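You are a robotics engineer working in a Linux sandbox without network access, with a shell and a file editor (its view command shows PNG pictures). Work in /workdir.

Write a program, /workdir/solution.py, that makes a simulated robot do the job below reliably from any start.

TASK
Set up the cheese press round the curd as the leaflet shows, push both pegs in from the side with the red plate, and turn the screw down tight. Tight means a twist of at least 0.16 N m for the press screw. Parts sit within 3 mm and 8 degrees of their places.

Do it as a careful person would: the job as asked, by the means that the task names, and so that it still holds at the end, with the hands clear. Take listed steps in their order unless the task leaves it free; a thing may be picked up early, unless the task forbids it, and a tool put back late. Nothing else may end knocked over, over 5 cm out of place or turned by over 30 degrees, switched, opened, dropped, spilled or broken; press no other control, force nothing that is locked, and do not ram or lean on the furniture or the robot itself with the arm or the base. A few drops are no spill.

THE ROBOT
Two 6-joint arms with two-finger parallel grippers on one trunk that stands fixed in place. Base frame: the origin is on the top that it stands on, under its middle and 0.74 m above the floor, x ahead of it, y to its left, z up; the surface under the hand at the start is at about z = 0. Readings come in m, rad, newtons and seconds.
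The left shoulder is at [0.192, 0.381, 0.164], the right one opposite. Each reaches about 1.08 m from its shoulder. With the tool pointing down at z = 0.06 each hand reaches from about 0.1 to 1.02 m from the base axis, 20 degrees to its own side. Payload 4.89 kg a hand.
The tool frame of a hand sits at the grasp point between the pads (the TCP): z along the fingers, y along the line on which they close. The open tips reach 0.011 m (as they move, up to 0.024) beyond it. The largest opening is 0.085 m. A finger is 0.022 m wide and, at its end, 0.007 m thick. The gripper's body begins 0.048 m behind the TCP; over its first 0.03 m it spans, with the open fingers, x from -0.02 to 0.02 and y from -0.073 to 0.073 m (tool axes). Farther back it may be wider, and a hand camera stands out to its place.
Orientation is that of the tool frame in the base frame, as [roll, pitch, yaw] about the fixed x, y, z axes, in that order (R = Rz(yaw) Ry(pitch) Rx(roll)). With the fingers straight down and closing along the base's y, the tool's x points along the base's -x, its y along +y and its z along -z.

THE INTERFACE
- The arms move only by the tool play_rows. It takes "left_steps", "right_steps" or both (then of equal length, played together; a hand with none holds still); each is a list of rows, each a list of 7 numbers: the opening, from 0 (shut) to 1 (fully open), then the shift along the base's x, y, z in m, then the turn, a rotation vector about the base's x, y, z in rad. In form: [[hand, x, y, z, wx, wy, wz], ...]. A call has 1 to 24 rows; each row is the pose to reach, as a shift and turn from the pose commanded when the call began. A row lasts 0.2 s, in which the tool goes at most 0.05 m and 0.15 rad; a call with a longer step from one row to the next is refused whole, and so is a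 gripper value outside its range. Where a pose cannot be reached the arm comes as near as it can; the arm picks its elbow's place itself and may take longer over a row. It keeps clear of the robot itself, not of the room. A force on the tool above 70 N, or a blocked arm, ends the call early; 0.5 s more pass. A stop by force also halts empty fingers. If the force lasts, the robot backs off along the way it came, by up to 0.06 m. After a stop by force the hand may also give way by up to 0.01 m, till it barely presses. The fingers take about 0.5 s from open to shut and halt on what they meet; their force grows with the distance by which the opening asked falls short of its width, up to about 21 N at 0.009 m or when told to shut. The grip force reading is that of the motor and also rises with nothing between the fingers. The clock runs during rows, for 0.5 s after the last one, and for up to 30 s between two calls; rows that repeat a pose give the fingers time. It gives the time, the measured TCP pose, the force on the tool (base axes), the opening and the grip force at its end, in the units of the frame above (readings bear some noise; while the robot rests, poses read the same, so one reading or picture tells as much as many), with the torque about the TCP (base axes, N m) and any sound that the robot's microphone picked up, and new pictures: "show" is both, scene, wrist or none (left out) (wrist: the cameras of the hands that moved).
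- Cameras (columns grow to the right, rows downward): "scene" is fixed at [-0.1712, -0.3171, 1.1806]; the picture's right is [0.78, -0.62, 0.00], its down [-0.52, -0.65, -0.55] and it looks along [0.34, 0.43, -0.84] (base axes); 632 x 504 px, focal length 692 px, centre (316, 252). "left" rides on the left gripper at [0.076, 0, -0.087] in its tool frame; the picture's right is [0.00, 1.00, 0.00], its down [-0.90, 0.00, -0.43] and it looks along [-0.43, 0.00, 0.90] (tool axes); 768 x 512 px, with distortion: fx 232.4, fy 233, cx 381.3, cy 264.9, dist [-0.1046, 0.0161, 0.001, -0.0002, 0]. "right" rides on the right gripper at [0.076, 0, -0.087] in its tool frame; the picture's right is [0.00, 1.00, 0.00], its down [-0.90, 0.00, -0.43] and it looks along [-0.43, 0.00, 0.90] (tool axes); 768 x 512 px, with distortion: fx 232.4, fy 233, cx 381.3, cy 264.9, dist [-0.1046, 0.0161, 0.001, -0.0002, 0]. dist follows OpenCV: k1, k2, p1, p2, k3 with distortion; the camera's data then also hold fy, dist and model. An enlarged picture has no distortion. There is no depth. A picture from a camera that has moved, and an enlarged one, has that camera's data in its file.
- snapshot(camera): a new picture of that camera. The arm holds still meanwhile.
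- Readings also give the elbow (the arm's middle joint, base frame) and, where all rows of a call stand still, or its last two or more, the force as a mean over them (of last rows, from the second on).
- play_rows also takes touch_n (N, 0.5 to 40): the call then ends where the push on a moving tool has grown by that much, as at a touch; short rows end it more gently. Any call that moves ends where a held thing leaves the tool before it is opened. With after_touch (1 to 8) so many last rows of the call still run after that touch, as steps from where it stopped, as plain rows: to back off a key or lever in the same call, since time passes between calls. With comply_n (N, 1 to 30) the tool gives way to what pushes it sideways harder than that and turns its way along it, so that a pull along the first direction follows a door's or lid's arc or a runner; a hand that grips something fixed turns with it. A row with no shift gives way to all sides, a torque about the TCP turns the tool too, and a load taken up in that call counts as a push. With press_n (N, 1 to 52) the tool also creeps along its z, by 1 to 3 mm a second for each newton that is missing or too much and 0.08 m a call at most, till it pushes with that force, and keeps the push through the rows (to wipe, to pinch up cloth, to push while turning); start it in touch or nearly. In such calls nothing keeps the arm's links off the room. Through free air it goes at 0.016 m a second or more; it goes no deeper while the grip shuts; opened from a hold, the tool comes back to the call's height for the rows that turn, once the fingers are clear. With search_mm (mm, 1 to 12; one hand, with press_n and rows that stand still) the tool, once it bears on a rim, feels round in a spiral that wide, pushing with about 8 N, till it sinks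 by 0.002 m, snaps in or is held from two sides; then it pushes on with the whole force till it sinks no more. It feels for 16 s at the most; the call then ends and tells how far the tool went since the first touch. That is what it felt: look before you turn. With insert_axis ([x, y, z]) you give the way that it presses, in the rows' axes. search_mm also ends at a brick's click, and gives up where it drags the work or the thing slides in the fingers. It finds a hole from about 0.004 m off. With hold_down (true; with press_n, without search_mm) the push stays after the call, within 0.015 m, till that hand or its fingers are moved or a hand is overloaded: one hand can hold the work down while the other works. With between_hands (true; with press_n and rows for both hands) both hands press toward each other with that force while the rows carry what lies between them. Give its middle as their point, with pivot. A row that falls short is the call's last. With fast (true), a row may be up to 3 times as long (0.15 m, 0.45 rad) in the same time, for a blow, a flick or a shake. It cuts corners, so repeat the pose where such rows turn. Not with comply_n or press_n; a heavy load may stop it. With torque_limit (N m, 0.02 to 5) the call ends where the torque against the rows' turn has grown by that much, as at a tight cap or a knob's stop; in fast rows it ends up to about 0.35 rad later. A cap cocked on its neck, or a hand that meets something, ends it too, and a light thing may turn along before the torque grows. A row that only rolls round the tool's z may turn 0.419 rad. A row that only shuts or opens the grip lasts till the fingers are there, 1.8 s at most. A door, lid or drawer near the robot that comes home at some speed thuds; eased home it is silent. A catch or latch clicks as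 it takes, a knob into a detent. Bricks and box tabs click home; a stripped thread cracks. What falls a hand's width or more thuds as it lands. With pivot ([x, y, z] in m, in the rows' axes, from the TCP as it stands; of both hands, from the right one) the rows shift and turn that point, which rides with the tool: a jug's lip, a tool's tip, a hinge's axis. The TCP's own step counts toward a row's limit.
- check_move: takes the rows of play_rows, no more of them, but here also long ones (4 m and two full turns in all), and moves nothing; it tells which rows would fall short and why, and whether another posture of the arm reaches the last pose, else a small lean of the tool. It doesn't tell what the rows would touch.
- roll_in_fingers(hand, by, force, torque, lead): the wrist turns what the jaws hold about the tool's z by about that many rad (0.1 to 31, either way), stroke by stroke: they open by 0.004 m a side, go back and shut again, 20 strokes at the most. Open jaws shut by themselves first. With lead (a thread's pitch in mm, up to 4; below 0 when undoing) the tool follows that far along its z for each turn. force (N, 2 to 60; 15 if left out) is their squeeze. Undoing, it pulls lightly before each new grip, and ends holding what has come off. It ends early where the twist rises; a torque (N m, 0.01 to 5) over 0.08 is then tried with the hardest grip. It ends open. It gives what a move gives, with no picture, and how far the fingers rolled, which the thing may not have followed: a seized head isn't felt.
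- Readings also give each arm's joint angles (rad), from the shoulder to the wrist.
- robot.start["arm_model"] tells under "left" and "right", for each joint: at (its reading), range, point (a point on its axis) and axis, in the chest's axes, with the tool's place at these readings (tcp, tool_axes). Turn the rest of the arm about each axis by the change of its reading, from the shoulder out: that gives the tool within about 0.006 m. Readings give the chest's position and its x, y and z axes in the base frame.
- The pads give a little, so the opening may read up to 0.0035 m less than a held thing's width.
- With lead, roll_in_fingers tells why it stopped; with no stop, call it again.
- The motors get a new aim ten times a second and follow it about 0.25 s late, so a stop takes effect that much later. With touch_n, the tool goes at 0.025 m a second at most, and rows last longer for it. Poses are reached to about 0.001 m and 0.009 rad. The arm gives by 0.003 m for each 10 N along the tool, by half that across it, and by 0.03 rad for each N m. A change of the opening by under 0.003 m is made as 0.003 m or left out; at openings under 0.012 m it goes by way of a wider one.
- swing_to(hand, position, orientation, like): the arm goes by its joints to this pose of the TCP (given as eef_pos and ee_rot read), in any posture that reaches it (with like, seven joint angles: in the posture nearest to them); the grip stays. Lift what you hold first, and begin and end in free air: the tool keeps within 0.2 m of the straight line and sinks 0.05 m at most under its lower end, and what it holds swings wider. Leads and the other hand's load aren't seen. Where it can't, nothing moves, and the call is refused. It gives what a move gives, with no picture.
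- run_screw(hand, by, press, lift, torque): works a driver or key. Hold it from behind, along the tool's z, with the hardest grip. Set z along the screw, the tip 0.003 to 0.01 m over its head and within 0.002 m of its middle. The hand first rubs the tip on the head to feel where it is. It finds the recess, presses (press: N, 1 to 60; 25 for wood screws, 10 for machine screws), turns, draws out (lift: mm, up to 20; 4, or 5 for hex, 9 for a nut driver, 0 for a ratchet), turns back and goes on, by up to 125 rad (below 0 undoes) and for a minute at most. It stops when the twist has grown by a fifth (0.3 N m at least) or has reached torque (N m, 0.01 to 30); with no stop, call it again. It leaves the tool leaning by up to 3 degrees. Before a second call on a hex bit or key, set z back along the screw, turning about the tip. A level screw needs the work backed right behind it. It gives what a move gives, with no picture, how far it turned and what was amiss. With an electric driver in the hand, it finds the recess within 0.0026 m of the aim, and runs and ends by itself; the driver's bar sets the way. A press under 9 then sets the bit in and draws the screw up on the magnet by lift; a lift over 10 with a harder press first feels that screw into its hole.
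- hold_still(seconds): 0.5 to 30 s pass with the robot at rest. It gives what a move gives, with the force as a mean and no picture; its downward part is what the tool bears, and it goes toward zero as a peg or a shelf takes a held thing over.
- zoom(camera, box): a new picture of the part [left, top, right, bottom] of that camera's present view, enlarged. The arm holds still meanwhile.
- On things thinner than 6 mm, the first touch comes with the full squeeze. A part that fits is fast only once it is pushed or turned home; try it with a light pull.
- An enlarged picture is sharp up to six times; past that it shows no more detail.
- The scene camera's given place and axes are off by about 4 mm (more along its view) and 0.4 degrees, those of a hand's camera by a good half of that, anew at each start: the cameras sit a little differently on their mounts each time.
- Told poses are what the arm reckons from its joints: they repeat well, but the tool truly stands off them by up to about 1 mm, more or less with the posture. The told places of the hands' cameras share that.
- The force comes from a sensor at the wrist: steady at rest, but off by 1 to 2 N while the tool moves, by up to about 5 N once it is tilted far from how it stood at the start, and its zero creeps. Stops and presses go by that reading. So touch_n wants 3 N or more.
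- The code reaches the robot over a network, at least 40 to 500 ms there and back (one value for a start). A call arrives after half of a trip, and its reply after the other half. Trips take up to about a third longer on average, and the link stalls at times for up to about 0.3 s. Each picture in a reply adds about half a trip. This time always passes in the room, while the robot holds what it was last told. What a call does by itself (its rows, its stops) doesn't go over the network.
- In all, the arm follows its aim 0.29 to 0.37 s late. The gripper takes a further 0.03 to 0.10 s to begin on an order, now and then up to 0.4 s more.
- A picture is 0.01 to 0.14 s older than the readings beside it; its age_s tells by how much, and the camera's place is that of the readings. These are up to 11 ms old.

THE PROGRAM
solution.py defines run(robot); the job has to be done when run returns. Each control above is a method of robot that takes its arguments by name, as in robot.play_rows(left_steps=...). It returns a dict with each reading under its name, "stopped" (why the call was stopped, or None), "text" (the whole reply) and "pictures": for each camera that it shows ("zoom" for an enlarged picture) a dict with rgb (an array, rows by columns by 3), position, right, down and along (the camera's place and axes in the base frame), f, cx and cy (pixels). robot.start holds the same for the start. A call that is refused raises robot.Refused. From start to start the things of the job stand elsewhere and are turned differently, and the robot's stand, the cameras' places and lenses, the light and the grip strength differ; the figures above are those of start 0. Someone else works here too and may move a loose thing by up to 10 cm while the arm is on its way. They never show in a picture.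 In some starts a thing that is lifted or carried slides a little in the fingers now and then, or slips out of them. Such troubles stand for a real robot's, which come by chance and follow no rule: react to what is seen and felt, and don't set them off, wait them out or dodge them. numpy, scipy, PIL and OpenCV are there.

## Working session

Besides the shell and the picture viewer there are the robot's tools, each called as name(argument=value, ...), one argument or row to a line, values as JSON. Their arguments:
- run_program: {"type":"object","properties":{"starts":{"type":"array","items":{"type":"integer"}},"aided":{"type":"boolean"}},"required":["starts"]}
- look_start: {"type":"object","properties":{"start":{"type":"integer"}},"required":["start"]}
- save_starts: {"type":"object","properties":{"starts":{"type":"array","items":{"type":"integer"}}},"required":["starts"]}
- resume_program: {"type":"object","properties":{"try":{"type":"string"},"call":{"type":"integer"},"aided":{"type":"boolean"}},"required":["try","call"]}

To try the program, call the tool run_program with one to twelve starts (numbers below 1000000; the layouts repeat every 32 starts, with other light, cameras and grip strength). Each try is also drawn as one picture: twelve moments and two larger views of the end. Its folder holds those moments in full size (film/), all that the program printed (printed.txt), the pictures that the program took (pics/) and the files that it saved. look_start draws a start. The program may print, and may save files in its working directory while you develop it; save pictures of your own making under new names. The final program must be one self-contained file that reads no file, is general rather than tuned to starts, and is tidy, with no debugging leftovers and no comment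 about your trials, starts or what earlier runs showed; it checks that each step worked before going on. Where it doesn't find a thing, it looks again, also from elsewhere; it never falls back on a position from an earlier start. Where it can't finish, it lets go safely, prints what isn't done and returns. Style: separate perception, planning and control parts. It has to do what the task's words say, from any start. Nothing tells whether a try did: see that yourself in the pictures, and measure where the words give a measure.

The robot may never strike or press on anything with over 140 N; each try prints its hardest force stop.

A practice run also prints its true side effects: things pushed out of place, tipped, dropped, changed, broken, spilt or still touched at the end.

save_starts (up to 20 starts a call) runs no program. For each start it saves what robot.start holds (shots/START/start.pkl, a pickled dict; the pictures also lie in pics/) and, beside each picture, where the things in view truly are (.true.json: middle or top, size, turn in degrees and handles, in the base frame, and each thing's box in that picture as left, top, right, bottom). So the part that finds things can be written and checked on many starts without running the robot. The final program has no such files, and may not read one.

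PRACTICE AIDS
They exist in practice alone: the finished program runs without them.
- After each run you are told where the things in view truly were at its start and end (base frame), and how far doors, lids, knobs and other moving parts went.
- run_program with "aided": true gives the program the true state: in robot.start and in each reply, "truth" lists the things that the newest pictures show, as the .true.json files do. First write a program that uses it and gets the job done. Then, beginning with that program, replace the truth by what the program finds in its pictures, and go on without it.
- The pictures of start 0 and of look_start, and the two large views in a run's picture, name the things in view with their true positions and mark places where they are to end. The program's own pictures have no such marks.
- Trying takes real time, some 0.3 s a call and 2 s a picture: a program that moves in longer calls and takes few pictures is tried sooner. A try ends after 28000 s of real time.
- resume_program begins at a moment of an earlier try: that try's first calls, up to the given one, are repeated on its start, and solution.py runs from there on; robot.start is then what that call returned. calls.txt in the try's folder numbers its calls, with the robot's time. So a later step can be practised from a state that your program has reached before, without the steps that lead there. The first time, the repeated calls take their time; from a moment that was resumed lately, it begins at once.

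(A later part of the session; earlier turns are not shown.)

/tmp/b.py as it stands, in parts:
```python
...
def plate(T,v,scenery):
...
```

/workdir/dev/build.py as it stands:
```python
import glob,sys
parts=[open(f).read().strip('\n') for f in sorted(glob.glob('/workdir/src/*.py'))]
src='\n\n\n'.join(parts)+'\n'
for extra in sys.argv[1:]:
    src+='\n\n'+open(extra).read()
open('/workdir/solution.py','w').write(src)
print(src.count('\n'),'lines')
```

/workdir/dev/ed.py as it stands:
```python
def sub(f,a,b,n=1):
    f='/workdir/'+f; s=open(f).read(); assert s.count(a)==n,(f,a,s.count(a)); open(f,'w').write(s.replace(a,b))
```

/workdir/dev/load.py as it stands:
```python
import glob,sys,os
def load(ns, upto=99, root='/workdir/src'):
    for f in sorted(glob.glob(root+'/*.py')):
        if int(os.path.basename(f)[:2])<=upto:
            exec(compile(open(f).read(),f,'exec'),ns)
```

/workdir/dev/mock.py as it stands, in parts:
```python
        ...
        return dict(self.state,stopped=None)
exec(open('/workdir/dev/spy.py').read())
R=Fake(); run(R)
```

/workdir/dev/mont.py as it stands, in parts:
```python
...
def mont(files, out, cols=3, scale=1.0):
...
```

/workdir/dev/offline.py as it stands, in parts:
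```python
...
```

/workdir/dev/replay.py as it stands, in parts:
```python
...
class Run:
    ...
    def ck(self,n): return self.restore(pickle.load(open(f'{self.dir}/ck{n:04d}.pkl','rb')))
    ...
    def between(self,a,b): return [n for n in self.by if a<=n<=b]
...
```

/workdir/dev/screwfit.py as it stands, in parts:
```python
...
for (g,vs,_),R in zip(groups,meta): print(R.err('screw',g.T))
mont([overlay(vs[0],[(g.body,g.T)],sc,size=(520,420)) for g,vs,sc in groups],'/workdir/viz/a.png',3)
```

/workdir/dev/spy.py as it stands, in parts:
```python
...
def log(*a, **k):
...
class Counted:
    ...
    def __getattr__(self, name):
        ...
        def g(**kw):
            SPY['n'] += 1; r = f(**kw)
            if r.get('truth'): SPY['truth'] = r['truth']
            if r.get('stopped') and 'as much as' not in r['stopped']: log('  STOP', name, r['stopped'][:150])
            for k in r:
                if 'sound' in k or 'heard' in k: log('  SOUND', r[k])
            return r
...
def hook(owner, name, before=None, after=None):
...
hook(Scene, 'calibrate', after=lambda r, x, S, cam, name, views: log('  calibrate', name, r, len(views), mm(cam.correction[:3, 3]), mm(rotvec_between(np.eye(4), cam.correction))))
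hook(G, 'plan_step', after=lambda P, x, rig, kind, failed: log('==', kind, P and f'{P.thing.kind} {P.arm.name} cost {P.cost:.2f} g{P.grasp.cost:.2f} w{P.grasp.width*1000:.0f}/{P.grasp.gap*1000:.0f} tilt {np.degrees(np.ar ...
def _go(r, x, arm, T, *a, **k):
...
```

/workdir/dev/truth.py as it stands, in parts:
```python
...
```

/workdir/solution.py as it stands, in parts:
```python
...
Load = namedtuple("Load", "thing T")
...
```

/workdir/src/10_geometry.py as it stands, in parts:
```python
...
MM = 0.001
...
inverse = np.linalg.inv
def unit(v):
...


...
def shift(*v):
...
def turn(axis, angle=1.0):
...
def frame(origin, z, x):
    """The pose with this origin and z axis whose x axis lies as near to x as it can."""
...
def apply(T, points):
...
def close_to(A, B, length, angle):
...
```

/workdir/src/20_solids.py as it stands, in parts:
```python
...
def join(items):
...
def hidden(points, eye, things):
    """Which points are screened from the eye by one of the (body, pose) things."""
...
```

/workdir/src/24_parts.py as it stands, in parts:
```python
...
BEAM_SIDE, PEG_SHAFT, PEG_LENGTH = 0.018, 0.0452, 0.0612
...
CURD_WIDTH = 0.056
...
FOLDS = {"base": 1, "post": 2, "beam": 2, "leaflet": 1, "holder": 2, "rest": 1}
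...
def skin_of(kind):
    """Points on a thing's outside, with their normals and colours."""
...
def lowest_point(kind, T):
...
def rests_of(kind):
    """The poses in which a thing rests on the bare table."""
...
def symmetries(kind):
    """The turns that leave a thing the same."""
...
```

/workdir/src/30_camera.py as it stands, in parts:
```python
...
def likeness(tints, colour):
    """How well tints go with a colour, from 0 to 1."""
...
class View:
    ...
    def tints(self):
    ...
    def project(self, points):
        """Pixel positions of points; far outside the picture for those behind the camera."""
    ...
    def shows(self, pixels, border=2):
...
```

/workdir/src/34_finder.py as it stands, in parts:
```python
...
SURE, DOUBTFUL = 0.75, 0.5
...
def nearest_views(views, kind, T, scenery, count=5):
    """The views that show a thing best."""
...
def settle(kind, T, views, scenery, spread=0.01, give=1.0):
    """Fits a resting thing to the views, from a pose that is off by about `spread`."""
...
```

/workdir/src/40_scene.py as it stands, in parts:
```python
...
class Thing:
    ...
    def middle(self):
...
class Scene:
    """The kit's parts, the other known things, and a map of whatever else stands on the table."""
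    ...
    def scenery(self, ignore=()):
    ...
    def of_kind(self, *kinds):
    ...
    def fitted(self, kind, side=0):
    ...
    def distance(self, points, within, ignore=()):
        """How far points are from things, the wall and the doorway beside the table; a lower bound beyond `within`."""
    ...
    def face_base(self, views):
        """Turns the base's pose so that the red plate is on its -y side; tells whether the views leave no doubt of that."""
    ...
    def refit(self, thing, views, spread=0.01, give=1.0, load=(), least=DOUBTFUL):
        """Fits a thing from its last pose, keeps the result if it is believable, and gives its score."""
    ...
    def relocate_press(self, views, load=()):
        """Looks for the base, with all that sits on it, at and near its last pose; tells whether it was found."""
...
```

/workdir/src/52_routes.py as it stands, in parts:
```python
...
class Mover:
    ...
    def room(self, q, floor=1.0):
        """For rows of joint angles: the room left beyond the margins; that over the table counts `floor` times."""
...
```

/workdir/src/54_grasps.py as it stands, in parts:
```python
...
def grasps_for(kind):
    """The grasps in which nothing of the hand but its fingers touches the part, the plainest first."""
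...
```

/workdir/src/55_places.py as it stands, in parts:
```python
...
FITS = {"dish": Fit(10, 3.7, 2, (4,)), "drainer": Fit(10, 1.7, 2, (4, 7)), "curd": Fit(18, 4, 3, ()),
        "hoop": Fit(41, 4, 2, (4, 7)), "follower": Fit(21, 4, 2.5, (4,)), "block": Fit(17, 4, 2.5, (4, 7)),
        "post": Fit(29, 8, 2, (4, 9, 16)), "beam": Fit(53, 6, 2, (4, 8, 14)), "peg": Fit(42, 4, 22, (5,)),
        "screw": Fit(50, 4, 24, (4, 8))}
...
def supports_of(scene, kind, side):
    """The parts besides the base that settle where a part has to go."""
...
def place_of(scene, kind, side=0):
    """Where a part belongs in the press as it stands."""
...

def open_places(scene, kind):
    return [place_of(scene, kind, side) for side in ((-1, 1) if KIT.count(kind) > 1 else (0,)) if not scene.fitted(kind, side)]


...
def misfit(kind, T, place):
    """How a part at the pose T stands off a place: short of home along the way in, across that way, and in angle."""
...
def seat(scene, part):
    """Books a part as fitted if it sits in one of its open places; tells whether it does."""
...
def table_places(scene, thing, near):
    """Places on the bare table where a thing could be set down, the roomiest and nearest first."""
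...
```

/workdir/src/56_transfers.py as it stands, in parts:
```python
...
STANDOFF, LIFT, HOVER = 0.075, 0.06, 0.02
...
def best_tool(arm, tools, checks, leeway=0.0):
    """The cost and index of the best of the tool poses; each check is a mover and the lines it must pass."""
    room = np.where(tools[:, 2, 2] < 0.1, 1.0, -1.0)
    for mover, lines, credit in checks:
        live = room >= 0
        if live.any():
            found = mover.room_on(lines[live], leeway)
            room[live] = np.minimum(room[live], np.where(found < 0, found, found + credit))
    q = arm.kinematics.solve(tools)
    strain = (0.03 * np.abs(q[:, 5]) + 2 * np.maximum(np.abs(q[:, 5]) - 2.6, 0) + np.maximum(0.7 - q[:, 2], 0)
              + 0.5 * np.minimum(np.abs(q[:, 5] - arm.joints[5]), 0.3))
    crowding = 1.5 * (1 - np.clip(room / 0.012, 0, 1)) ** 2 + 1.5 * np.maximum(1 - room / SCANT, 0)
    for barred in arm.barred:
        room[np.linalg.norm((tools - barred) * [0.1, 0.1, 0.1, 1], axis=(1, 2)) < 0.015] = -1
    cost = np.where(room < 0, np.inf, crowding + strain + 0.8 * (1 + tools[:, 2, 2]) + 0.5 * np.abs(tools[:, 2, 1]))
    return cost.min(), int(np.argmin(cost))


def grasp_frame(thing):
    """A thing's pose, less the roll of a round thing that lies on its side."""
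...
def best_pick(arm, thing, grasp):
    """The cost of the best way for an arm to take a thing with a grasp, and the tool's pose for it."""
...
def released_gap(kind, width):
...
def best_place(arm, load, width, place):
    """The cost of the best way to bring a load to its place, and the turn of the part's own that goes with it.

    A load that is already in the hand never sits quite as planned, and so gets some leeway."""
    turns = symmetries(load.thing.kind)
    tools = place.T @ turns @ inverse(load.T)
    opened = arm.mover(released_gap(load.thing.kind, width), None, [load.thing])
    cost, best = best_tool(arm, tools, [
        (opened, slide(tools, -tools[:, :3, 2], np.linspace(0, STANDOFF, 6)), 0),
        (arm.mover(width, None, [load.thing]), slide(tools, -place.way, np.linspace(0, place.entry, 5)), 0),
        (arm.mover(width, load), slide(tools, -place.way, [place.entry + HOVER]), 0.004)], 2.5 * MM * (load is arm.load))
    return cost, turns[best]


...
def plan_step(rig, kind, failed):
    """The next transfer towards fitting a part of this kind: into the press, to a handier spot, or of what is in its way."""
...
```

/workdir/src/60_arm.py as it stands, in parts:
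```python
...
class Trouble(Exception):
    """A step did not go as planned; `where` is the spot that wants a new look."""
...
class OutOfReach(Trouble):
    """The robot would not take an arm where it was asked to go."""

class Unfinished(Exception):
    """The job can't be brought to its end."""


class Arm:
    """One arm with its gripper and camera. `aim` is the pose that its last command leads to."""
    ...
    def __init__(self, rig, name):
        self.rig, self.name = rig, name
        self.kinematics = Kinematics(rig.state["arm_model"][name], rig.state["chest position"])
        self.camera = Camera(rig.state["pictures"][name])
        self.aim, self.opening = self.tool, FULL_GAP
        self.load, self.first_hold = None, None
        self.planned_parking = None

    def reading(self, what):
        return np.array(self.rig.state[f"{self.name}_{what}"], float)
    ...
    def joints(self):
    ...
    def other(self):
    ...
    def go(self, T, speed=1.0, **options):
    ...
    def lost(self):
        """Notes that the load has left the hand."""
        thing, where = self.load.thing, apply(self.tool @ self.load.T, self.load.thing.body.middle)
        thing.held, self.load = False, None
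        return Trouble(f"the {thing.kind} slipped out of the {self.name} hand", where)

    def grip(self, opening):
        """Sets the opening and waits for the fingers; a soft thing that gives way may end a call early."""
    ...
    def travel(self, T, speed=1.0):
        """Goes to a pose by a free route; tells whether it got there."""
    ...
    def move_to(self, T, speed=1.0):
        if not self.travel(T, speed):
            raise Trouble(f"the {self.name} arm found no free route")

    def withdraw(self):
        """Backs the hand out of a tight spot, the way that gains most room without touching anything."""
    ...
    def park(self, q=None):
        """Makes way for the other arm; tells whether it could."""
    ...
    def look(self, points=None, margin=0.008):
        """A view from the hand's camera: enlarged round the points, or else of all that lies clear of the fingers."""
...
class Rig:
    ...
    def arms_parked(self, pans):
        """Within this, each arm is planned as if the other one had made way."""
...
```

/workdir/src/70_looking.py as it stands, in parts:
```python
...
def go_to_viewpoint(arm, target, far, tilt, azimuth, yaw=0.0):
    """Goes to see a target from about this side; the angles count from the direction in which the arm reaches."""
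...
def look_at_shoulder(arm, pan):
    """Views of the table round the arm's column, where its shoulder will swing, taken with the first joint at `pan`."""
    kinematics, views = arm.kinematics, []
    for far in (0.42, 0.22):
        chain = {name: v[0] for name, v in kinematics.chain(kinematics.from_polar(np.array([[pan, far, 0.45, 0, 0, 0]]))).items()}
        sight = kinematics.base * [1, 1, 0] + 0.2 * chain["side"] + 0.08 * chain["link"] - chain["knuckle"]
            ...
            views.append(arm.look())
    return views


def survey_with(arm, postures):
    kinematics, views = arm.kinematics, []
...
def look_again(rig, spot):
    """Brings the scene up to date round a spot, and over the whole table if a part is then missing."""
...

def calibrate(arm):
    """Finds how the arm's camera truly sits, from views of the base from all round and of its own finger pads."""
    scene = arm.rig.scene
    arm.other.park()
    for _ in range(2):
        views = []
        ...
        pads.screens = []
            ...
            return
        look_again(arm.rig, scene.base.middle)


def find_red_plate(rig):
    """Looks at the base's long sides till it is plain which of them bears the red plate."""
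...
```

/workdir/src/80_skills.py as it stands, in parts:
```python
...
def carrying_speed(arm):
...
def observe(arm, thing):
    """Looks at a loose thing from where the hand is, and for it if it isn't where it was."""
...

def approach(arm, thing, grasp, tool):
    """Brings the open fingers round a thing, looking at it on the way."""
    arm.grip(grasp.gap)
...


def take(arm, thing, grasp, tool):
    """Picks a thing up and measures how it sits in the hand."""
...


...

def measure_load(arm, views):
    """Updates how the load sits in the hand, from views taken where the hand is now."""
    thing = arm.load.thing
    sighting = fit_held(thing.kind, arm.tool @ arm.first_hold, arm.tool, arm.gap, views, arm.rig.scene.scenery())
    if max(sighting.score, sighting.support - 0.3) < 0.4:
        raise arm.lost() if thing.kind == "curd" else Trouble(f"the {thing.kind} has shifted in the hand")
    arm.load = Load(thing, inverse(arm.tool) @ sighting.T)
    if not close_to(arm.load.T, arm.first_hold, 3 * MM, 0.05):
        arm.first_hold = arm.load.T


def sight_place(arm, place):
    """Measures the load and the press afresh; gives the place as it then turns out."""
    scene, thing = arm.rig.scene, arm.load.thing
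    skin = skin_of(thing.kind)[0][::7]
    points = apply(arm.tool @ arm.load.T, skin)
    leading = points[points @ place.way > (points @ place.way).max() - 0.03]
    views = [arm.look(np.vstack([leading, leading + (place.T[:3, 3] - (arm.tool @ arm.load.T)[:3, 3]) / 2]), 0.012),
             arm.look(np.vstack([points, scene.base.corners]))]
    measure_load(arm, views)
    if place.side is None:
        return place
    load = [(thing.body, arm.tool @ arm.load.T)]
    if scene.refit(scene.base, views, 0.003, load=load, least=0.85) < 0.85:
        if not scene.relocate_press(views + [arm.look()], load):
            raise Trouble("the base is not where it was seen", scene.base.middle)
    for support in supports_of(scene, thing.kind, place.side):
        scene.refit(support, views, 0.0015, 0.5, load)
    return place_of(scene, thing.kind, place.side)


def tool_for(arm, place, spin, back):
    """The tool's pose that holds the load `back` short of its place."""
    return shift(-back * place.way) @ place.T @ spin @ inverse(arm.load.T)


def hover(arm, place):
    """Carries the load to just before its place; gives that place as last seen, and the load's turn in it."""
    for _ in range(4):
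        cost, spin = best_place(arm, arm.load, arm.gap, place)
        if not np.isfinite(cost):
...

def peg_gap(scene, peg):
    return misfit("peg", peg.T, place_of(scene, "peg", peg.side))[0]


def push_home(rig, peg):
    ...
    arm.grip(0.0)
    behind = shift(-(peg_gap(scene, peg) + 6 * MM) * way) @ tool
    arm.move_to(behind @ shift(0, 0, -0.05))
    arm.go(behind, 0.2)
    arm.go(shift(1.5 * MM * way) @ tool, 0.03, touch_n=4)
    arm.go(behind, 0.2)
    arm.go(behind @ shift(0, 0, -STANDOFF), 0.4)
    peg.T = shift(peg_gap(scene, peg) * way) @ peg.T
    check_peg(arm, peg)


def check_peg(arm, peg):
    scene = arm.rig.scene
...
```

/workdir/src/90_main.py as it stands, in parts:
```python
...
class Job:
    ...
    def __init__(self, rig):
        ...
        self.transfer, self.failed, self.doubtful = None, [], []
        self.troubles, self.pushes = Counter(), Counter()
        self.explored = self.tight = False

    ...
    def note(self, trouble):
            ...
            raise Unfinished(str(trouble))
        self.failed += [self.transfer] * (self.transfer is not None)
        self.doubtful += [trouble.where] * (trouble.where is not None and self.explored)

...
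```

```bash
cd /workdir && python - <<'E'
exec(open('dev/ed.py').read())
sub('src/56_transfers.py','''    for barred in arm.barred:
        room[np.linalg.norm((tools - barred) * [0.1, 0.1, 0.1, 1], axis=(1, 2)) < 0.015] = -1
''','''    strain += sum(2.5 * (np.linalg.norm((tools - missed) * [0.1, 0.1, 0.1, 1], axis=(1, 2)) < 0.015) for missed in arm.missed)
''')
sub('src/56_transfers.py','''    """The cost of the best way to bring a load to its place, and the turn of the part's own that goes with it.
''','''    """The cost of the best way to bring a load to its place, and the place with the part turned to suit.
''')
sub('src/56_transfers.py','''    return cost, turns[best]
''','''    return cost, place._replace(T=place.T @ turns[best])
''')
sub('src/55_places.py','''def open_places(''','''def turned_like(place, kind, T):
    """A place in which the part is turned as much like the pose T as its symmetry allows."""
    P = max(place.T @ symmetries(kind), key=lambda P: np.sum(P[:3, :3] * T[:3, :3]))
    return place._replace(T=P if kind in FOLDS else frame(P[:3, 3], P[:3, 2], T[:3, 0]))


def open_places(''')
sub('src/60_arm.py','''class Unfinished(''','''class Slipped(Trouble):
    """A part has left the hand."""


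class Unfinished(''')
sub('src/60_arm.py','''return Trouble(f"the {thing.kind} slipped''','''return Slipped(f"the {thing.kind} slipped''')
sub('src/60_arm.py','''        self.planned_parking = None

    def reading''','''        self.planned_parking, self.missed = None, []

    def reading''')
sub('src/60_arm.py','''            raise Trouble(f"the {self.name} arm found no free route")
''','''            raise OutOfReach(f"the {self.name} arm found no free route")

    @contextmanager
    def heading_for(self, T):
        """If within this the arm does not get where it should, the pose is noted as one to avoid."""
        try:
            yield
        except OutOfReach:
            self.missed.append(T)
            raise
''')
s=open('src/80_skills.py').read()
a=s.index('def approach('); b=s.index('def take(')
s=s[:a]+'''def close_in(arm, thing, tool):
    """Brings the open fingers round a thing, looking at it on the way; tells whether it lay as planned."""
    hold = inverse(grasp_frame(thing)) @ tool
    arm.move_to(tool @ shift(0, 0, -STANDOFF))
    observe(arm, thing)
    if not close_to(grasp_frame(thing) @ hold, tool, 4 * MM, 0.07):
        return False
    arm.go(grasp_frame(thing) @ hold @ shift(0, 0, -0.035), 0.4)
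    observe(arm, thing)
    if not close_to(grasp_frame(thing) @ hold, tool, 5 * MM, 0.09):
        arm.withdraw()
        return False
    tool = grasp_frame(thing) @ hold
    arm.go(tool @ shift(0, 0, -0.028), 0.3)
    touched = arm.go(tool, 0.08, touch_n=5)
    if distance(arm.tool, tool) > 2.5 * MM:
        raise (Trouble(f"the fingers met something beside the {thing.kind}", thing.middle) if touched
               else OutOfReach(f"the {arm.name} arm stopped short of the {thing.kind}"))
    return True


def approach(arm, thing, grasp, tool):
    """Closes in on a thing, from another side if it turns out to lie otherwise."""
    arm.grip(grasp.gap)
    for _ in range(3):
        with arm.heading_for(tool):
            if close_in(arm, thing, tool):
                return
        cost, tool = best_pick(arm, thing, grasp)
        if not np.isfinite(cost):
            break
    raise Trouble(f"the {thing.kind} has to be taken another way")


'''+s[b:]
a=s.index('    measure_load(arm, views)\n    if place.side is None'); b=s.index('def peg_gap(')
s=s[:a]+'''    measure_load(arm, views)
    carried = arm.tool @ arm.load.T
    if place.side is not None:
        load = [(thing.body, carried)]
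        if (scene.refit(scene.base, views, 0.003, load=load, least=0.85) < 0.85
                and not scene.relocate_press(views + [arm.look()], load)):
            raise Trouble("the base is not where it was seen", scene.base.middle)
        for support in supports_of(scene, thing.kind, place.side):
            scene.refit(support, views, 0.0015, 0.5, load)
        place = place_of(scene, thing.kind, place.side)
    return turned_like(place, thing.kind, carried)


def tool_for(arm, place, back):
    """The tool's pose that holds the load `back` short of its place."""
    return shift(-back * place.way) @ place.T @ inverse(arm.load.T)


def hover(arm, place):
    """Carries the load to just before its place; gives that place as last seen."""
    for _ in range(4):
        cost, place = best_place(arm, arm.load, arm.gap, place)
        if not np.isfinite(cost):
            break
        with arm.heading_for(tool_for(arm, place, 0)):
            arm.move_to(tool_for(arm, place, place.entry + HOVER), carrying_speed(arm))
        place = sight_place(arm, place)
        if close_to(tool_for(arm, place, place.entry + HOVER), arm.aim, 8 * MM, 0.08):
            return place
    raise Trouble(f"the {arm.load.thing.kind} can't be brought to its place as it is held")


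def push_in(arm, place, aside):
    """Moves the load into its place, harder if it sticks; gives how far short of home it ends."""
    kind = arm.load.thing.kind
    arm.go(shift(aside) @ tool_for(arm, place, place.entry - 2 * MM), 0.2)
    if kind == "curd":
        arm.go(tool_for(arm, place, 0.7 * MM), 0.08)
    beyond = MM if kind == "peg" else 7 * MM
    for force in FITS[kind].pushes if place.side is not None else FITS[kind].pushes[:1]:
        arm.go(shift(aside) @ tool_for(arm, place, -beyond), 0.05, touch_n=force)
        if misfit(kind, arm.tool @ arm.load.T, place)[0] < 1.5 * MM:
            break
    return misfit(kind, arm.tool @ arm.load.T, place)[0]


def insert(arm, place, attempt):
    """From just before its place, moves the load home; where it won't go, backs out again. Tells whether it is home."""
    kind, clear = arm.load.thing.kind, arm.aim
    arm.go(tool_for(arm, place, place.entry), 0.3)
    place = sight_place(arm, place)
    if close_to(tool_for(arm, place, place.entry), arm.aim, 4 * MM, 0.05):
        aside = place.T[:3, :3] @ apply(turn(Z, 2.1 * attempt), 0.7 * MM * X) * (attempt > 1)
        if push_in(arm, place, aside) < (FITS[kind].slack * MM if place.side is not None else 0.01):
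            return True
    arm.go(shift(((clear - arm.aim)[:3, 3] @ place.way) * place.way) @ arm.aim, 0.1)
    return False


def let_go(arm):
    """Opens the fingers and draws the hand back."""
    thing, held = arm.load
    thing.T, thing.held, arm.load = arm.tool @ held, False, None
    arm.grip(released_gap(thing.kind, CURD_WIDTH if thing.kind == "curd" else arm.gap))
    arm.go(arm.aim @ shift(0, 0, -0.025), 0.15)
    arm.go(arm.aim @ shift(0, 0, 0.025 - STANDOFF), 0.4)


def deliver(arm, place):
    """Takes the load to its place, lets go, and checks by eye how it sits."""
    scene, thing = arm.rig.scene, arm.load.thing
    for attempt in range(5):
        place = hover(arm, place)
        with arm.heading_for(tool_for(arm, place, 0)):
            if insert(arm, place, attempt):
                break
    else:
        raise Trouble(f"the {thing.kind} would not go into its place")
    let_go(arm)
    seen = scene.refit(thing, [arm.look(thing.corners)], 0.003, 1.5) > DOUBTFUL
    if not seen or (place.side is not None and not seat(scene, thing)):
        raise Trouble(f"the {thing.kind} does not seem to sit right", thing.middle)


def set_aside(arm):
    """Puts the load down on a free spot of the table, or else on what lies under it; gives where it then is."""
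    thing = arm.load.thing
    for spot in table_places(arm.rig.scene, thing, arm.tool[:3, 3]):
        cost, place = best_place(arm, arm.load, arm.gap, spot)
        if np.isfinite(cost) and arm.travel(tool_for(arm, place, place.entry + HOVER), carrying_speed(arm)):
            break
    height = lowest_point(thing.kind, arm.tool @ arm.load.T)
    with suppress(OutOfReach):
        arm.go(shift((0.7 * MM - height if thing.kind == "curd" else -0.02 - height) * Z) @ arm.aim, 0.08, touch_n=4)
    let_go(arm)
    return thing.middle


'''+s[b:]
open('src/80_skills.py','w').write(s)
sub('src/80_skills.py','''    behind = shift(-(peg_gap(scene, peg) + 6 * MM) * way) @ tool
    arm.move_to(behind @ shift(0, 0, -0.05))
    arm.go(behind, 0.2)
    arm.go(shift(1.5 * MM * way) @ tool, 0.03, touch_n=4)
    arm.go(behind, 0.2)
    arm.go(behind @ shift(0, 0, -STANDOFF), 0.4)
    peg.T = shift(peg_gap(scene, peg) * way) @ peg.T
    check_peg(arm, peg)
''','''    behind = shift(-(peg_gap(scene, peg) + 6 * MM) * way) @ tool
    with arm.heading_for(tool):
        arm.move_to(behind @ shift(0, 0, -0.05))
        arm.go(behind, 0.2)
        arm.go(shift(1.5 * MM * way) @ tool, 0.03, touch_n=4)
    arm.go(behind, 0.2)
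    arm.go(behind @ shift(0, 0, -STANDOFF), 0.4)
    peg.T = shift(peg_gap(scene, peg) * way) @ peg.T
    go_to_viewpoint(arm, apply(peg.T, PEG_SHAFT * Z), 0.19, 0.0, 0.0)
    check_peg(arm, peg)
''')
sub('src/90_main.py','''        self.failed += [self.transfer] * (self.transfer is not None)
''','''        if self.transfer:
            slips = self.slips[self.transfer.thing] = self.slips[self.transfer.thing] + isinstance(trouble, Slipped)
            self.failed += [self.transfer] * (slips > 2 or not isinstance(trouble, Slipped))
''')
sub('src/90_main.py','self.troubles, self.pushes = Counter(), Counter()','self.troubles, self.slips, self.pushes = Counter(), Counter(), Counter()')
sub('src/70_looking.py','''        calibrate(arm)
    for thing in scene.known''','''        calibrate(arm)
    find_red_plate(rig)
    for thing in scene.known''')
E
sed -n '/^def find_red_plate/,$p' src/70_looking.py
```

```text
def find_red_plate(rig):
    """Looks at the base's long sides till it is plain which of them bears the red plate."""
    scene, views = rig.scene, []
    for tilt, arm in itertools.product((0.7, 0.4), sorted(rig.arms, key=lambda arm: -arm.joints[0])):
        arm.other.park()
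        reach = scene.base.middle - arm.kinematics.base
        for side in (-1, 1):
            outward = side * scene.base.T[:3, 1]
            azimuth = np.arctan2(np.cross(reach, outward)[2], reach @ outward)
            if go_to_viewpoint(arm, scene.base.middle, 0.3, tilt, azimuth):
                views.append(arm.look(scene.base.corners, 0.012))
        if views and scene.refit(scene.base, views, 0.003) < SURE:
            raise Trouble("the base is not where it was seen", scene.base.middle)
        if scene.face_base(views):
            return
    raise Trouble("the red plate was not seen on the base", scene.base.middle)


def explore(rig):
    """Finds the kit and all else on the table, and calibrates the cameras."""
    scene, views = rig.scene, first_survey(rig)
    scene.take_stock(views)
    if scene.missing():
        views += survey(rig, SECOND_SURVEY)
        scene.take_stock(views)
    if scene.base.T is None:
        raise Unfinished("the base was not found")
    for arm in sorted(rig.arms, key=lambda arm: -arm.joints[0]):
        calibrate(arm)
    find_red_plate(rig)
    for thing in scene.known([scene.base]):
        scene.refit(thing, nearest_views(views, thing.kind, thing.T, scene.scenery([thing])), 0.004)
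```

```bash
cd /workdir && python - <<'E'
exec(open('dev/ed.py').read())
sub('src/70_looking.py','''def find_red_plate(rig):
    """Looks at the base's long sides till it is plain which of them bears the red plate."""
    scene, views = rig.scene, []
    for tilt, arm in itertools.product((0.7, 0.4), sorted(rig.arms, key=lambda arm: -arm.joints[0])):
        arm.other.park()
''','''def find_red_plate(rig):
    """Looks at the base's long sides till it is plain which of them bears the red plate."""
    scene, views = rig.scene, []
    for tilt, arm in itertools.product((0.8, 0.45), sorted(rig.arms, key=lambda arm: -arm.joints[0])):
        arm.other.park()
''')
sub('src/70_looking.py','''    """Finds how the arm's camera truly sits, from views of the base from all round and of its own finger pads."""''',
'''    """Finds how the arm's camera truly sits, from views of its finger pads and of the base; gives those of the base."""''')
sub('src/70_looking.py','''            return
        look_again(arm.rig, scene.base.middle)
''','''            return views
        look_again(arm.rig, scene.base.middle)
    return []
''')
sub('src/70_looking.py','''    for arm in sorted(rig.arms, key=lambda arm: -arm.joints[0]):
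        calibrate(arm)
    find_red_plate(rig)
''','''    scene.face_base(views)
    if not scene.face_base([view for arm in sorted(rig.arms, key=lambda arm: -arm.joints[0]) for view in calibrate(arm)]):
        find_red_plate(rig)
''')
sub('dev/spy.py',"hook(G, 'plan_step'","hook(G, 'red_plate_seen', after=lambda r, x, *a: log(f'  red {r:.2f}'))\nhook(G, 'plan_step'")
sub('dev/spy.py',"            for k in r:\n","            if name == 'play_rows' and 'short' in r['text']: log('  TEXT', r['text'][max(r['text'].index('short') - 30, 0):][:130].replace('\\n', ' '))\n            for k in r:\n")
E
python dev/build.py; cat dev/mock.py | head -60 | cut -c1-200; cat dev/plan_test.py | cut -c1-200
```

```text
2812 lines
# control-flow smoke test: kinematic fake robot, perception replaced by the truth
import sys,os,pickle; sys.path.insert(0,'/workdir/dev')
from load import load; load(globals())
from truth import truth as truth_of
s=int(sys.argv[1]); os.makedirs(f'/tmp/mock{s}',exist_ok=True); os.chdir(f'/tmp/mock{s}'); os.system('rm -f *')
def judge(kind,guess,views,scenery,spans): return Sighting(kind,guess.T,0.9,0.9)
def _stock(S,views):
    for t in S.known(): t.T=None
    if os.path.exists(f'/workdir/viz/found{s}.pkl'):
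        for kind,T,sc in pickle.load(open(f'/workdir/viz/found{s}.pkl','rb'))[0]:
            next(t for t in S.parts+S.bystanders if t.kind==kind and t.T is None).T=T
    fill_from_truth(S,truth_of(s))
def _find(S,things,*a,**k):
    ps=[t for t in truth_of(s) if t['name']=='press post' and t['tilt']<5]
    for th,t in zip([t for t in things if t.kind=='post' and t.T is None and not t.held],ps): th.T=truth_pose(t)
Scene.take_stock=_stock; Scene.find=_find; Scene.calibrate=lambda *a:True; Scene.map_rest=lambda *a:None
colour_match=lambda *a:0.9
nearest_views=lambda views,*a:views[:4]
def push_in(arm,place,spin,aside): arm.go(tool_for(arm,place,spin,3*MM if arm.load.thing.kind=='peg' else 0),0.1); return 0
_take=take
def take(arm,thing,grasp,tool): R.width=grasp.width; _take(arm,thing,grasp,tool)
class Fake:
    class Refused(Exception): pass
    def __init__(self):
        self.start=pickle.load(open(f'/workdir/shots/{s}/start.pkl','rb')); self.state={k:v for k,v in self.start.items() if k not in('pictures','truth')}
        self.k={n:Kinematics(self.start['arm_model'][n],self.start['chest position']) for n in('left','right')}; self.width=0
    def zoom(self,camera,box): return dict(pictures=dict(zoom=dict(rgb=self.start['pictures'][camera]['rgb'],f=194.6,cx=381.15,cy=265.4)))
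    def put(self,n,T):
        q=self.k[n].solve(T); assert not np.isnan(q).any(),'unreachable'
        a=np.zeros(7); a[Kinematics.JOINTS]=q; st=self.state
        st[n+'_joint angles']=a; st[n+'_eef_pos']=T[:3,3]; st[n+'_ee_rot']=Rotation.from_matrix(T[:3,:3]).as_euler('xyz')
    def tool(self,n): return pose(Rotation.from_euler('xyz',self.state[n+'_ee_rot']).as_matrix(),self.state[n+'_eef_pos'])
    def play_rows(self,**k):
        n='left' if 'left_steps' in k else 'right'; rows=np.array(k[n+'_steps']); T0=self.tool(n); last=T0; assert len(rows)<=24
        for r in rows:
            T=turn(r[4:])@T0; T[:3,3]=T0[:3,3]+r[1:4]
            assert distance(T,last)<=0.05 and np.linalg.norm(rotvec_between(T,last))<=0.15,'step too long'
            self.put(n,T); last=T
        if SPY.get('wind') and rows[-1,0]==0: self.wound=getattr(self,'wound',0)+abs(rows[-1,6]); self.state[n+'_moment']=[0,0,max(0,self.wound-33)*0.55]
        else: self.state[n+'_moment']=[0,0,0]
        self.state[n+'_finger_gap']=rows[-1,0]*FULL_GAP or self.width; self.state['clock']+=0.2*len(rows)+0.7
        return dict(self.state,stopped=None)
exec(open('/workdir/dev/spy.py').read())
R=Fake(); run(R)
exec(open('/workdir/dev/offline.py').read())
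def setq(arm,q):
    a=np.array(arm.rig.state[arm.name+'_joint angles'],float); a[Kinematics.JOINTS]=q; arm.rig.state[arm.name+'_joint angles']=a
for s in map(int,sys.argv[1:]):
    rig=rig_of(s); S=rig.scene; out=[]; t0=time.time()
    for arm in rig.arms: setq(arm,arm.parking())
    for kind in KIT[1:]:
      for k in range(4):
        t1=time.time(); P=plan_step(rig,kind,[]); dt=time.time()-t1
        if P is None:
            th=[t for t in S.parts if t.kind==kind and not t.fitted][0]; out.append(f'[{kind} {"FAIL" if th.T is not None else "unseen"} {dt:.0f}s]'); pl=open_places(S,kind)[0]
        else:
            th,pl=P.thing,P.place
            if P.cost>2.2 or pl.side is None or P.parking[0]<-1.4: out.append(f'{th.kind}{"(stage)" if pl.side is None else ""}:{P.arm.name[0]}{P.cost:.1f}/g{P.grasp.cost:.1f}/t{np.degrees(np.arccos(-
        th.T=pl.T
        if pl.side is not None: th.fitted=True; th.side=pl.side; break
    print(s,'%.0fs'%(time.time()-t0),*out,flush=True)
```

```bash
cd /workdir && python - <<'E'
exec(open('dev/ed.py').read())
sub('dev/mock.py',"def push_in(arm,place,spin,aside): arm.go(tool_for(arm,place,spin,","def push_in(arm,place,aside): arm.go(tool_for(arm,place,")
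sub('dev/mock.py',"Scene.map_rest=lambda *a:None","Scene.map_rest=lambda *a:None; Scene.face_base=lambda *a:True")
sub('dev/mock.py',"stopped=None)","stopped=None,text='')")
E
(python dev/mock.py 5 2>&1 | tail -5; grep -a "TROUBLE\|END" /tmp/mock5/log.txt; python dev/plan_test.py 0 1 2 3 4 5 6 7 8 9) > /tmp/o1 2>&1 & python dev/plan_test.py 10 11 12 13 14 15 16 17 18 19 > /tmp/o2 2>&1; wait; cat /tmp/o1 /tmp/o2 | cut -c1-250
```

```text
the press is set up, pegged and tight
[470 791s c77] END
0 24s drainer:l2.5/g0.0/t0/p-1.0/7s beam:l2.4/g1.3/t20/p-1.0/1s peg:l3.5/g0.0/t5/p-1.0/3s
1 46s drainer:l4.5/g1.1/t30/p-1.0/18s peg:l2.3/g0.3/t26/p-1.0/1s screw:r4.1/g2.0/t20/p-1.0/6s
2 31s drainer:l2.6/g0.0/t0/p-1.0/7s curd:l3.1/g0.7/t6/p-1.0/3s peg:r2.9/g0.8/t14/p-1.0/1s screw(stage):r3.8/g2.0/t21/p-1.0/5s
3 18s drainer:l2.5/g0.0/t0/p-1.0/5s peg:l3.2/g0.3/t25/p-1.0/2s
4 26s drainer:l4.1/g0.9/t15/p-1.0/7s curd:l2.9/g0.7/t6/p-1.0/3s post:r2.6/g1.1/t45/p-1.0/0s
5 46s drainer:l5.0/g1.1/t30/p-1.0/20s curd:l2.3/g0.0/t0/p-1.0/4s peg:r3.3/g0.0/t5/p-1.0/2s peg:l5.7/g0.7/t35/p-1.0/6s
6 37s drainer:l4.1/g0.9/t15/p-0.1/9s curd:l2.3/g0.0/t0/p-0.1/6s
7 32s drainer:l4.1/g0.9/t15/p-1.0/10s
8 34s drainer:r2.6/g0.0/t0/p-1.0/11s curd:l2.2/g0.0/t0/p-1.0/5s beam:r2.3/g0.5/t0/p-1.0/1s peg:r2.4/g0.3/t25/p-1.0/3s peg:r2.5/g0.3/t25/p-1.0/1s screw:r4.1/g2.0/t13/p-1.0/2s
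9 30s drainer:l4.1/g0.9/t15/p-1.0/8s peg:r2.8/g0.8/t20/p-1.0/2s screw:r4.6/g2.0/t33/p-1.0/4s
10 43s drainer:l4.5/g1.1/t30/p-1.0/15s curd:l2.4/g0.0/t0/p-1.0/6s peg:r2.3/g0.3/t25/p-1.0/2s peg:l2.5/g0.3/t25/p-2.1/4s
11 41s drainer:l4.6/g1.1/t30/p-1.0/17s [peg unseen 0s]
12 31s drainer:l3.5/g0.3/t7/p-1.0/6s curd:r2.3/g0.0/t0/p-1.0/8s post:r3.2/g1.3/t30/p-1.0/1s peg:r2.3/g1.1/t14/p-1.0/1s
13 30s drainer:l4.1/g0.9/t15/p-1.0/8s curd:l2.2/g0.0/t0/p-1.0/3s beam:l4.2/g1.5/t0/p-1.0/5s
14 21s drainer:l2.4/g0.0/t0/p-1.0/6s peg:l2.3/g0.3/t25/p-1.0/2s
15 34s drainer:l2.5/g0.0/t0/p-1.0/11s curd:r2.2/g0.0/t0/p-1.0/7s beam:r3.3/g1.8/t20/p-1.0/2s peg:r3.4/g0.0/t6/p-1.0/2s peg:r3.7/g1.1/t27/p-1.0/2s screw:r2.9/g0.4/t14/p-1.0/1s
16 47s drainer:l4.6/g1.1/t30/p-1.0/12s curd:l2.3/g0.0/t0/p-1.0/4s post(stage):r2.6/g1.6/t29/p-1.0/13s peg:r4.0/g1.5/t6/p-1.0/3s screw:r4.0/g2.0/t20/p-1.0/4s
17 23s drainer:l3.1/g0.3/t7/p-1.0/5s peg:r2.4/g0.3/t26/p-1.0/1s peg:r3.0/g0.3/t26/p-1.0/1s
18 29s drainer:l3.2/g0.3/t7/p-1.0/5s curd:l2.3/g0.0/t0/p-1.0/3s peg:r2.5/g0.3/t26/p-1.0/1s peg(stage):r4.2/g2.8/t51/p-1.0/8s peg:r2.5/g0.3/t26/p-1.0/1s
19 22s drainer:l4.1/g0.9/t15/p-1.0/6s curd:l2.2/g0.0/t0/p-1.0/4s peg:l3.4/g0.3/t14/p-1.0/2s
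```

```bash
cd /workdir && grep -a -n "" runs/032_start8/log.txt | sed -n '/== dish/,/== curd/p' | cut -d: -f2- | cut -c1-150 | head -40; ls runs/032_start8/ck* | head -4; cat > /tmp/c.py <<'E'
exec(open('/workdir/dev/replay.py').read())
__name__='x'
exec(open('/workdir/dev/why.py').read())
R=Run('032_start8'); n=[int(c[-8:-4]) for c in R.cks]; n=max(k for k in n if k<=121); rig=R.ck(n); S=rig.scene
print(n,plan_step(rig,'drainer',[]) is not None)
th=S.of_kind('drainer')[0]; pl=open_places(S,'drainer')[0]; print(th.middle,th.T[:3,2],S.fitted('dish').T[:3,2],S.fitted('dish').middle,pl.T[:3,3])
with rig.arms_parked(Arm.PARKING):
  for g in grasps_for('drainer'):
    print(round(g.cost,2),round(g.gap*1000),*[(round(best_pick(a,th,g)[0],1),round(best_place(a,Load(th,inverse(g.T)),g.width,pl)[0],1)) for a in rig.arms])
E
python /tmp/c.py | sed 's/np.float64//g'
```

```text
[96 239s c125] == dish dish right cost 1.35 g0.00 w5/23 tilt 20 side 0 at [0.256 0.197 0.011] park -1.0
[101 265s c125]     refit dish 0.79 v1 d[-0.6  0.5  0.6] r6 e[-0.4 -0.2  0.1]
[103 267s c125]     refit dish 0.81 v1 d[ 0.2 -0.   0.4] r2 e[-0.2 -0.3  0.4]
[105 272s c125]     go touch 5 -> False off[ 0.2 -0.1 -0.2] F[-0.2  0.8  0.5] gap 22.8
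[106 273s c125]     grip gap 3.6 f41.3
[109 276s c125]     held dish 0.80 d[ 0.4 -2.2  0.5] r[18. -5. -2.] e[-0.4  0.1  0.2]
[112 280s c126]     held dish 0.80 d[ 0.4 -2.4  0.5] r[23. -4. -2.] e[-0.9 -0.3  0.3]
[112 280s c126]     refit base 0.92 v2 d[-0.5  0.1 -0. ] r1 e[-0.2 -0.1  0.3]
[115 282s c126]     held dish 0.76 d[ 0.4 -2.4  0.6] r[26. -4. -2.] e[-0.1 -0.7  0.3]
[115 282s c127]     refit base 0.91 v2 d[ 0.1  0.1 -0.3] r2 e[-0.1 -0.1  0. ]
[117 286s c127]     go touch 4 -> True off[0.2 0.5 6.5] F[-0.5  0.   0.6] gap 3.6
[117 286s c127]   pushed dish [-0.4  0.7  3.2]
[121 292s c127]     refit dish 0.77 v1 d[-0.2  0.  -0. ] r1 e[-0.1 -0.4  0.2]
[121 292s c127]   seat dish True [-0.4  0.7  3.4]
[121 292s c128] == drainer None
[121 292s c128] TROUBLE no way was found to take the drainer
[121 292s c128] -- look_again [ 0.121 -0.065  0.007]
[129 305s c134]     relocate_press True
[129 305s c134]     refit drainer 0.48 v4 d[0. 0. 0.] r0 e[-1.1  0.5 -1.7]
[129 305s c142] |     found | drainer 0.56 [ 0.12 -0.07]
[129 305s c147] == drainer drainer left cost 1.59 g0.00 w76/85 tilt 0 side 0 at [ 0.121 -0.066  0.009] park -1.0
[134 337s c147]     refit drainer 0.86 v1 d[-0.3 -0.6  0.5] r2 e[-0.9 -0.5  0.6]
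[136 339s c147]     refit drainer 0.05 v1 d[0. 0. 0.] r0 e[-42.9 -61.5   0.6]
[137 339s c148] |     found | drainer 0.81 [ 0.16 -0.01]
[137 339s c148]     relocate True
[139 342s c148]     refit drainer 0.85 v1 d[-0.1 -0.3  0.4] r2 e[-0.7 -0.7  0.6]
[141 344s c148]     refit drainer 0.94 v1 d[-0.1  0.  -0.1] r1 e[-0.8 -0.7  0.5]
[143 349s c148]     go touch 5 -> False off[-0.  -0.3  0.2] F[0.  0.6 0.2] gap 85.2
[144 350s c148]     grip gap 74.8 f44.8
[147 353s c149]     held drainer 0.89 d[ 0.1 -0.4  0.3] r[ 1.  2. -0.] e[-0.1  0.   1.1]
[150 357s c149]     held drainer 0.78 d[ 0.  -0.4  0.4] r[ 0.  0. -0.] e[-0.2 -0.3  0. ]
[150 357s c149]     refit base 0.89 v2 d[-0.4 -1.  -0.1] r1 e[-0.2 -0.2  0.1]
[150 357s c150]     refit dish 0.88 v2 d[ 0.  -0.2 -0. ] r1 e[-0.3 -0.7  0.7]
[153 360s c150]     held drainer 0.78 d[ 0.1 -0.4  0.2] r[ 1.  1. -0.] e[-0.  -0.8  1. ]
[153 360s c150]     refit base 0.88 v2 d[-0.   0.1  0.1] r0 e[-0.3 -0.1  0.2]
[153 360s c150]     refit dish 0.90 v2 d[-0.  0. -0.] r0 e[-0.3 -0.6  0.8]
[155 364s c150]     go touch 4 -> True off[ 0.5 -0.4  7.4] F[0.1 0.9 0.6] gap 74.8
[155 364s c150]   pushed drainer [0.4 0.6 6.7]
[159 369s c150]     refit drainer 0.92 v1 d[-0.3  0.2 -0.4] r6 e[-0.2 -0.9  0.6]
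[159 369s c150]   seat drainer True [0.1 0.3 4.2]
runs/032_start8/ck0096.pkl
runs/032_start8/ck0121.pkl
runs/032_start8/ck0159.pkl
runs/032_start8/ck0183.pkl
121 False
[ 0.1208547  -0.06545387  0.00731906] [ 0.0011709   0.00297347 -0.99999489] [0. 0. 1.] [ 0.34488491 -0.07038723  0.04861684] [ 0.34488491 -0.07038723  0.04041684]
0.0 85 (inf, (2.2)) (inf, (2.3))
0.32 85 (inf, (2.5)) (inf, (2.5))
0.32 85 (inf, (2.5)) (inf, (2.5))
0.5 82 (inf, (2.2)) (inf, (2.3))
0.82 82 (inf, (2.5)) (inf, (2.5))
0.82 82 (inf, (2.5)) (inf, (2.5))
0.86 85 (inf, (2.8)) (inf, (2.8))
0.86 85 (inf, (2.8)) (inf, (2.8))
1.12 85 (inf, (2.9)) (inf, (2.8))
1.12 85 (inf, (2.9)) (inf, (2.9))
1.36 82 (inf, (2.8)) (inf, (2.8))
1.36 82 (inf, (2.8)) (inf, (2.8))
1.5 80 (inf, (2.2)) (inf, (2.3))
1.62 82 (inf, (2.9)) (inf, (2.8))
1.62 82 (inf, (2.9)) (inf, (2.9))
1.82 80 (inf, (2.5)) (inf, (2.5))
1.82 80 (inf, (2.5)) (inf, (2.5))
2.36 80 (inf, (2.8)) (inf, (2.8))
2.36 80 (inf, (2.8)) (inf, (2.8))
2.62 80 (inf, (2.9)) (inf, (2.8))
2.62 80 (inf, (2.9)) (inf, (2.9))
```

```bash
cd /workdir && cat > /tmp/c.py <<'E'
exec(open('/workdir/dev/replay.py').read())
for name in ('032_start8','032_start0','032_start1','032_start3','032_start5','032_start14'):
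    R=Run(name); n0=int(R.cks[0][-8:-4])
    ns=[n for n in R.between(0,n0) if R.by[n]['lens'][0,0]<262 and R.by[n]['lens'][0,0]>255]
    vs=R.views(*ns); rig=R.ck(n0); S=rig.scene; out=[]
    for kind in ('drainer','block','follower'):
        th=S.of_kind(kind)[0]; sc=S.scenery([th]); res=[]
        for rest in (rests_of(kind)[0],rests_of(kind)[-1]):
            T=shift(*th.middle[:2],0)@rest; s=settle(kind,T,nearest_views(vs,kind,T,sc),sc); res.append(f'{s.score:.2f}/{s.support:.2f}')
        out.append(kind+' '+' '.join(res))
    print(name,len(vs),*out,sep=' | ')
E
python /tmp/c.py; grep -a "found" runs/032_start8/log.txt | head -12 | cut -c1-250
```

```text
032_start8 | 33 | drainer 0.67/0.80 0.65/0.77 | block 0.83/0.96 0.64/0.86 | follower 0.76/0.94 0.30/0.41
032_start0 | 22 | drainer 0.74/0.80 0.68/0.73 | block 0.77/0.91 0.58/0.82 | follower 0.85/0.86 0.35/0.38
032_start1 | 22 | drainer 0.75/0.80 0.68/0.73 | block 0.77/0.92 0.58/0.84 | follower 0.84/0.93 0.35/0.42
032_start3 | 24 | drainer 0.46/0.71 0.38/0.62 | block 0.72/0.89 0.51/0.80 | follower 0.80/0.89 0.32/0.37
032_start5 | 21 | drainer 0.75/0.77 0.67/0.69 | block 0.70/0.85 0.49/0.76 | follower 0.72/0.90 0.34/0.46
032_start14 | 22 | drainer 0.63/0.76 0.58/0.71 | block 0.84/0.96 0.62/0.86 | follower 0.84/0.95 0.35/0.43
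[10 16s c7] |     found | post 0.79 [ 0.4  -0.47] | post 0.52 [ 0.24 -0.03]
[45 78s c18] |     found | hoop 0.88 [0.31 0.38] | dish 0.85 [0.26 0.2 ] | base 0.83 [ 0.34 -0.07] | holder 0.82 [ 0.45 -0.34] | saucer 0.81 [0.41 0.23] | drainer 0.68 [ 0.12 -0.07]
[45 78s c25] |     found | beam 0.86 [ 0.24 -0.01]
[45 78s c41] |     found | peg 0.96 [ 0.35 -0.39] | peg 0.95 [ 0.22 -0.22] | curd 0.91 [0.57 0.25] | block 0.86 [ 0.23 -0.3 ] | follower 0.82 [ 0.13 -0.18] | post 0.86 [ 0.4  -0.47]
[45 78s c54] |     found | post 0.86 [ 0.33 -0.47] | rest 0.71 [ 0.26 -0.44]
[71 150s c69] |     found | dish 0.94 [0.26 0.2 ] | hoop 0.89 [0.31 0.38] | base 0.89 [ 0.35 -0.07] | holder 0.86 [ 0.45 -0.34] | saucer 0.77 [0.41 0.24] | drainer 0.64 [ 0.12 -0.07]
[71 150s c78] |     found | leaflet 0.85 [ 0.6  -0.08] | beam 0.84 [ 0.24 -0.01]
[71 150s c99] |     found | peg 0.97 [ 0.35 -0.39] | peg 0.96 [ 0.22 -0.22] | curd 0.92 [0.56 0.25] | block 0.85 [ 0.23 -0.3 ] | screw 0.86 [ 0.58 -0.38] | follower 0.69 [ 0.13 -0.18] | rest 0.65 [ 0.26 -0.44] | post 0.87 [ 0.4  -0.47]
[71 150s c108] |     found | post 0.85 [ 0.33 -0.47]
[121 292s c128] TROUBLE no way was found to take the drainer
[129 305s c142] |     found | drainer 0.56 [ 0.12 -0.07]
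[137 339s c148] |     found | drainer 0.81 [ 0.16 -0.01]
```

```bash
cd /workdir && grep -a "drainer" runs/032_start3/log.txt | head -8 | cut -c1-250; cat > /tmp/c.py <<'E'
exec(open('/workdir/dev/replay.py').read())
ims=[]
for name in ('032_start3','032_start14','032_start8'):
    R=Run(name); n0=int(R.cks[0][-8:-4])
    ns=[n for n in R.between(0,n0) if R.by[n]['lens'][0,0]<262 and R.by[n]['lens'][0,0]>255]
    vs=R.views(*ns); rig=R.ck(n0); S=rig.scene
    th=S.of_kind('drainer')[0]; sc=S.scenery([th]); 
    for v in nearest_views(vs,'drainer',th.T,sc):
        p,nr,_=skin_of('drainer'); p=apply(th.T,p); px=v.project(p); ok=v.shows(px)&(np.sum(nr*unit(v.eye-p),1)>0.25); ok[ok]=~hidden(p[ok]+MM*nr[ok],v.eye,[(th.body,th.T)]+sc+v.screens)
        c,r=np.round(px[ok]).astype(int).T; t=v.tints[r,c]; print(name,ns[vs.index(v)],np.round(np.percentile(t,[20,50,80],axis=0).T.ravel(),2),round(likeness(t,'blue').mean(),2))
        x,y=np.round(px.mean(0)).astype(int); ims.append(cv2.resize(np.pad(v.rgb,((60,60),(60,60),(0,0)))[y:y+120,x:x+120,::-1],None,fx=2,fy=2))
mont(ims,'/workdir/viz/a.png',5,1)
E
python /tmp/c.py
```

```text
[50 85s c50] |     found | drainer 0.59 [0.14 0.68]
[77 183s c56]     refit drainer 0.59 v4 d[ 1.9 -0.4 -0.2] r1 e[-0.2 -0.   1. ]
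[101 224s c67] == drainer drainer left cost 1.58 g0.00 w76/85 tilt 0 side 0 at [0.144 0.682 0.01 ] park -1.0
[105 236s c68]     refit drainer 0.80 v1 d[-0.1  0.2 -1.7] r1 e[-0.3  0.1 -0.7]
[107 238s c68]     refit drainer 0.82 v1 d[-0.3 -0.2 -0.2] r1 e[-0.5 -0.1 -0.9]
[113 247s c68]     held drainer 0.88 d[-0.2 -0.3  0.3] r[ 1. -0. -0.] e[-0.2 -0.4 -0.4]
[117 254s c69]     held drainer 0.82 d[-0.  -0.3  0.6] r[-0. -3. -0.] e[ 0.2  0.2 -1.7]
[120 256s c69]     held drainer 0.84 d[ 0.1 -0.3  0.3] r[-2. -3. -0.] e[ 0.4  0.8 -1. ]
032_start3 50 [-0.12 -0.02  0.27 -0.08 -0.07 -0.05 -0.24 -0.1   0.1 ] 0.15
032_start3 6 [-0.1   0.27  0.31 -0.07 -0.06 -0.05 -0.17  0.07  0.24] 0.17
032_start3 1 [-0.13  0.19  0.3  -0.07 -0.06 -0.05 -0.37 -0.02  0.19] 0.2
032_start3 48 [-0.5  -0.4  -0.35 -0.02 -0.02 -0.01 -0.79 -0.54 -0.39] 0.99
032_start3 4 [-0.29 -0.1   0.06 -0.07 -0.06 -0.04 -0.74 -0.28 -0.1 ] 0.41
032_start14 1 [-0.42 -0.35 -0.23 -0.05 -0.04 -0.03 -0.58 -0.41 -0.29] 0.94
032_start14 44 [-0.46 -0.41 -0.31 -0.04 -0.03 -0.02 -0.64 -0.49 -0.39] 1.0
032_start14 46 [-0.24 -0.06  0.13 -0.04 -0.03 -0.02 -0.67 -0.04  0.38] 0.34
032_start14 6 [-0.22 -0.09  0.11 -0.07 -0.06 -0.05 -0.44 -0.21 -0.04] 0.35
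032_start14 42 [-0.5  -0.31 -0.19 -0.06 -0.05 -0.03 -0.79 -0.37 -0.17] 0.87Traceback (most recent call last):
  File "/tmp/c.py", line 10, in <module>
    c,r=np.round(px[ok]).astype(int).T; t=v.tints[r,c]; print(name,ns[vs.index(v)],np.round(np.percentile(t,[20,50,80],axis=0).T.ravel(),2),round(likeness(t,'blue').mean(),2))
                                                                                            ~~~~~~~~~~~~~^^^^^^^^^^^^^^^^^^^^^
    return _quantile_unchecked(
        a, q, axis, out, overwrite_input, method, keepdims, weights)
    return _ureduce(a,
                    func=_quantile_ureduce_func,
    ...<5 lines>...
                    overwrite_input=overwrite_input,
                    method=method)
    r = func(a, **kwargs)
    result = _quantile(arr,
                       quantiles=q,
    ...<2 lines>...
                       out=out,
                       weights=wgt)
    slices_having_nans = np.isnan(arr[-1, ...])
                                  ~~~^^^^^^^^^
IndexError: index -1 is out of bounds for axis 0 with size 0
```

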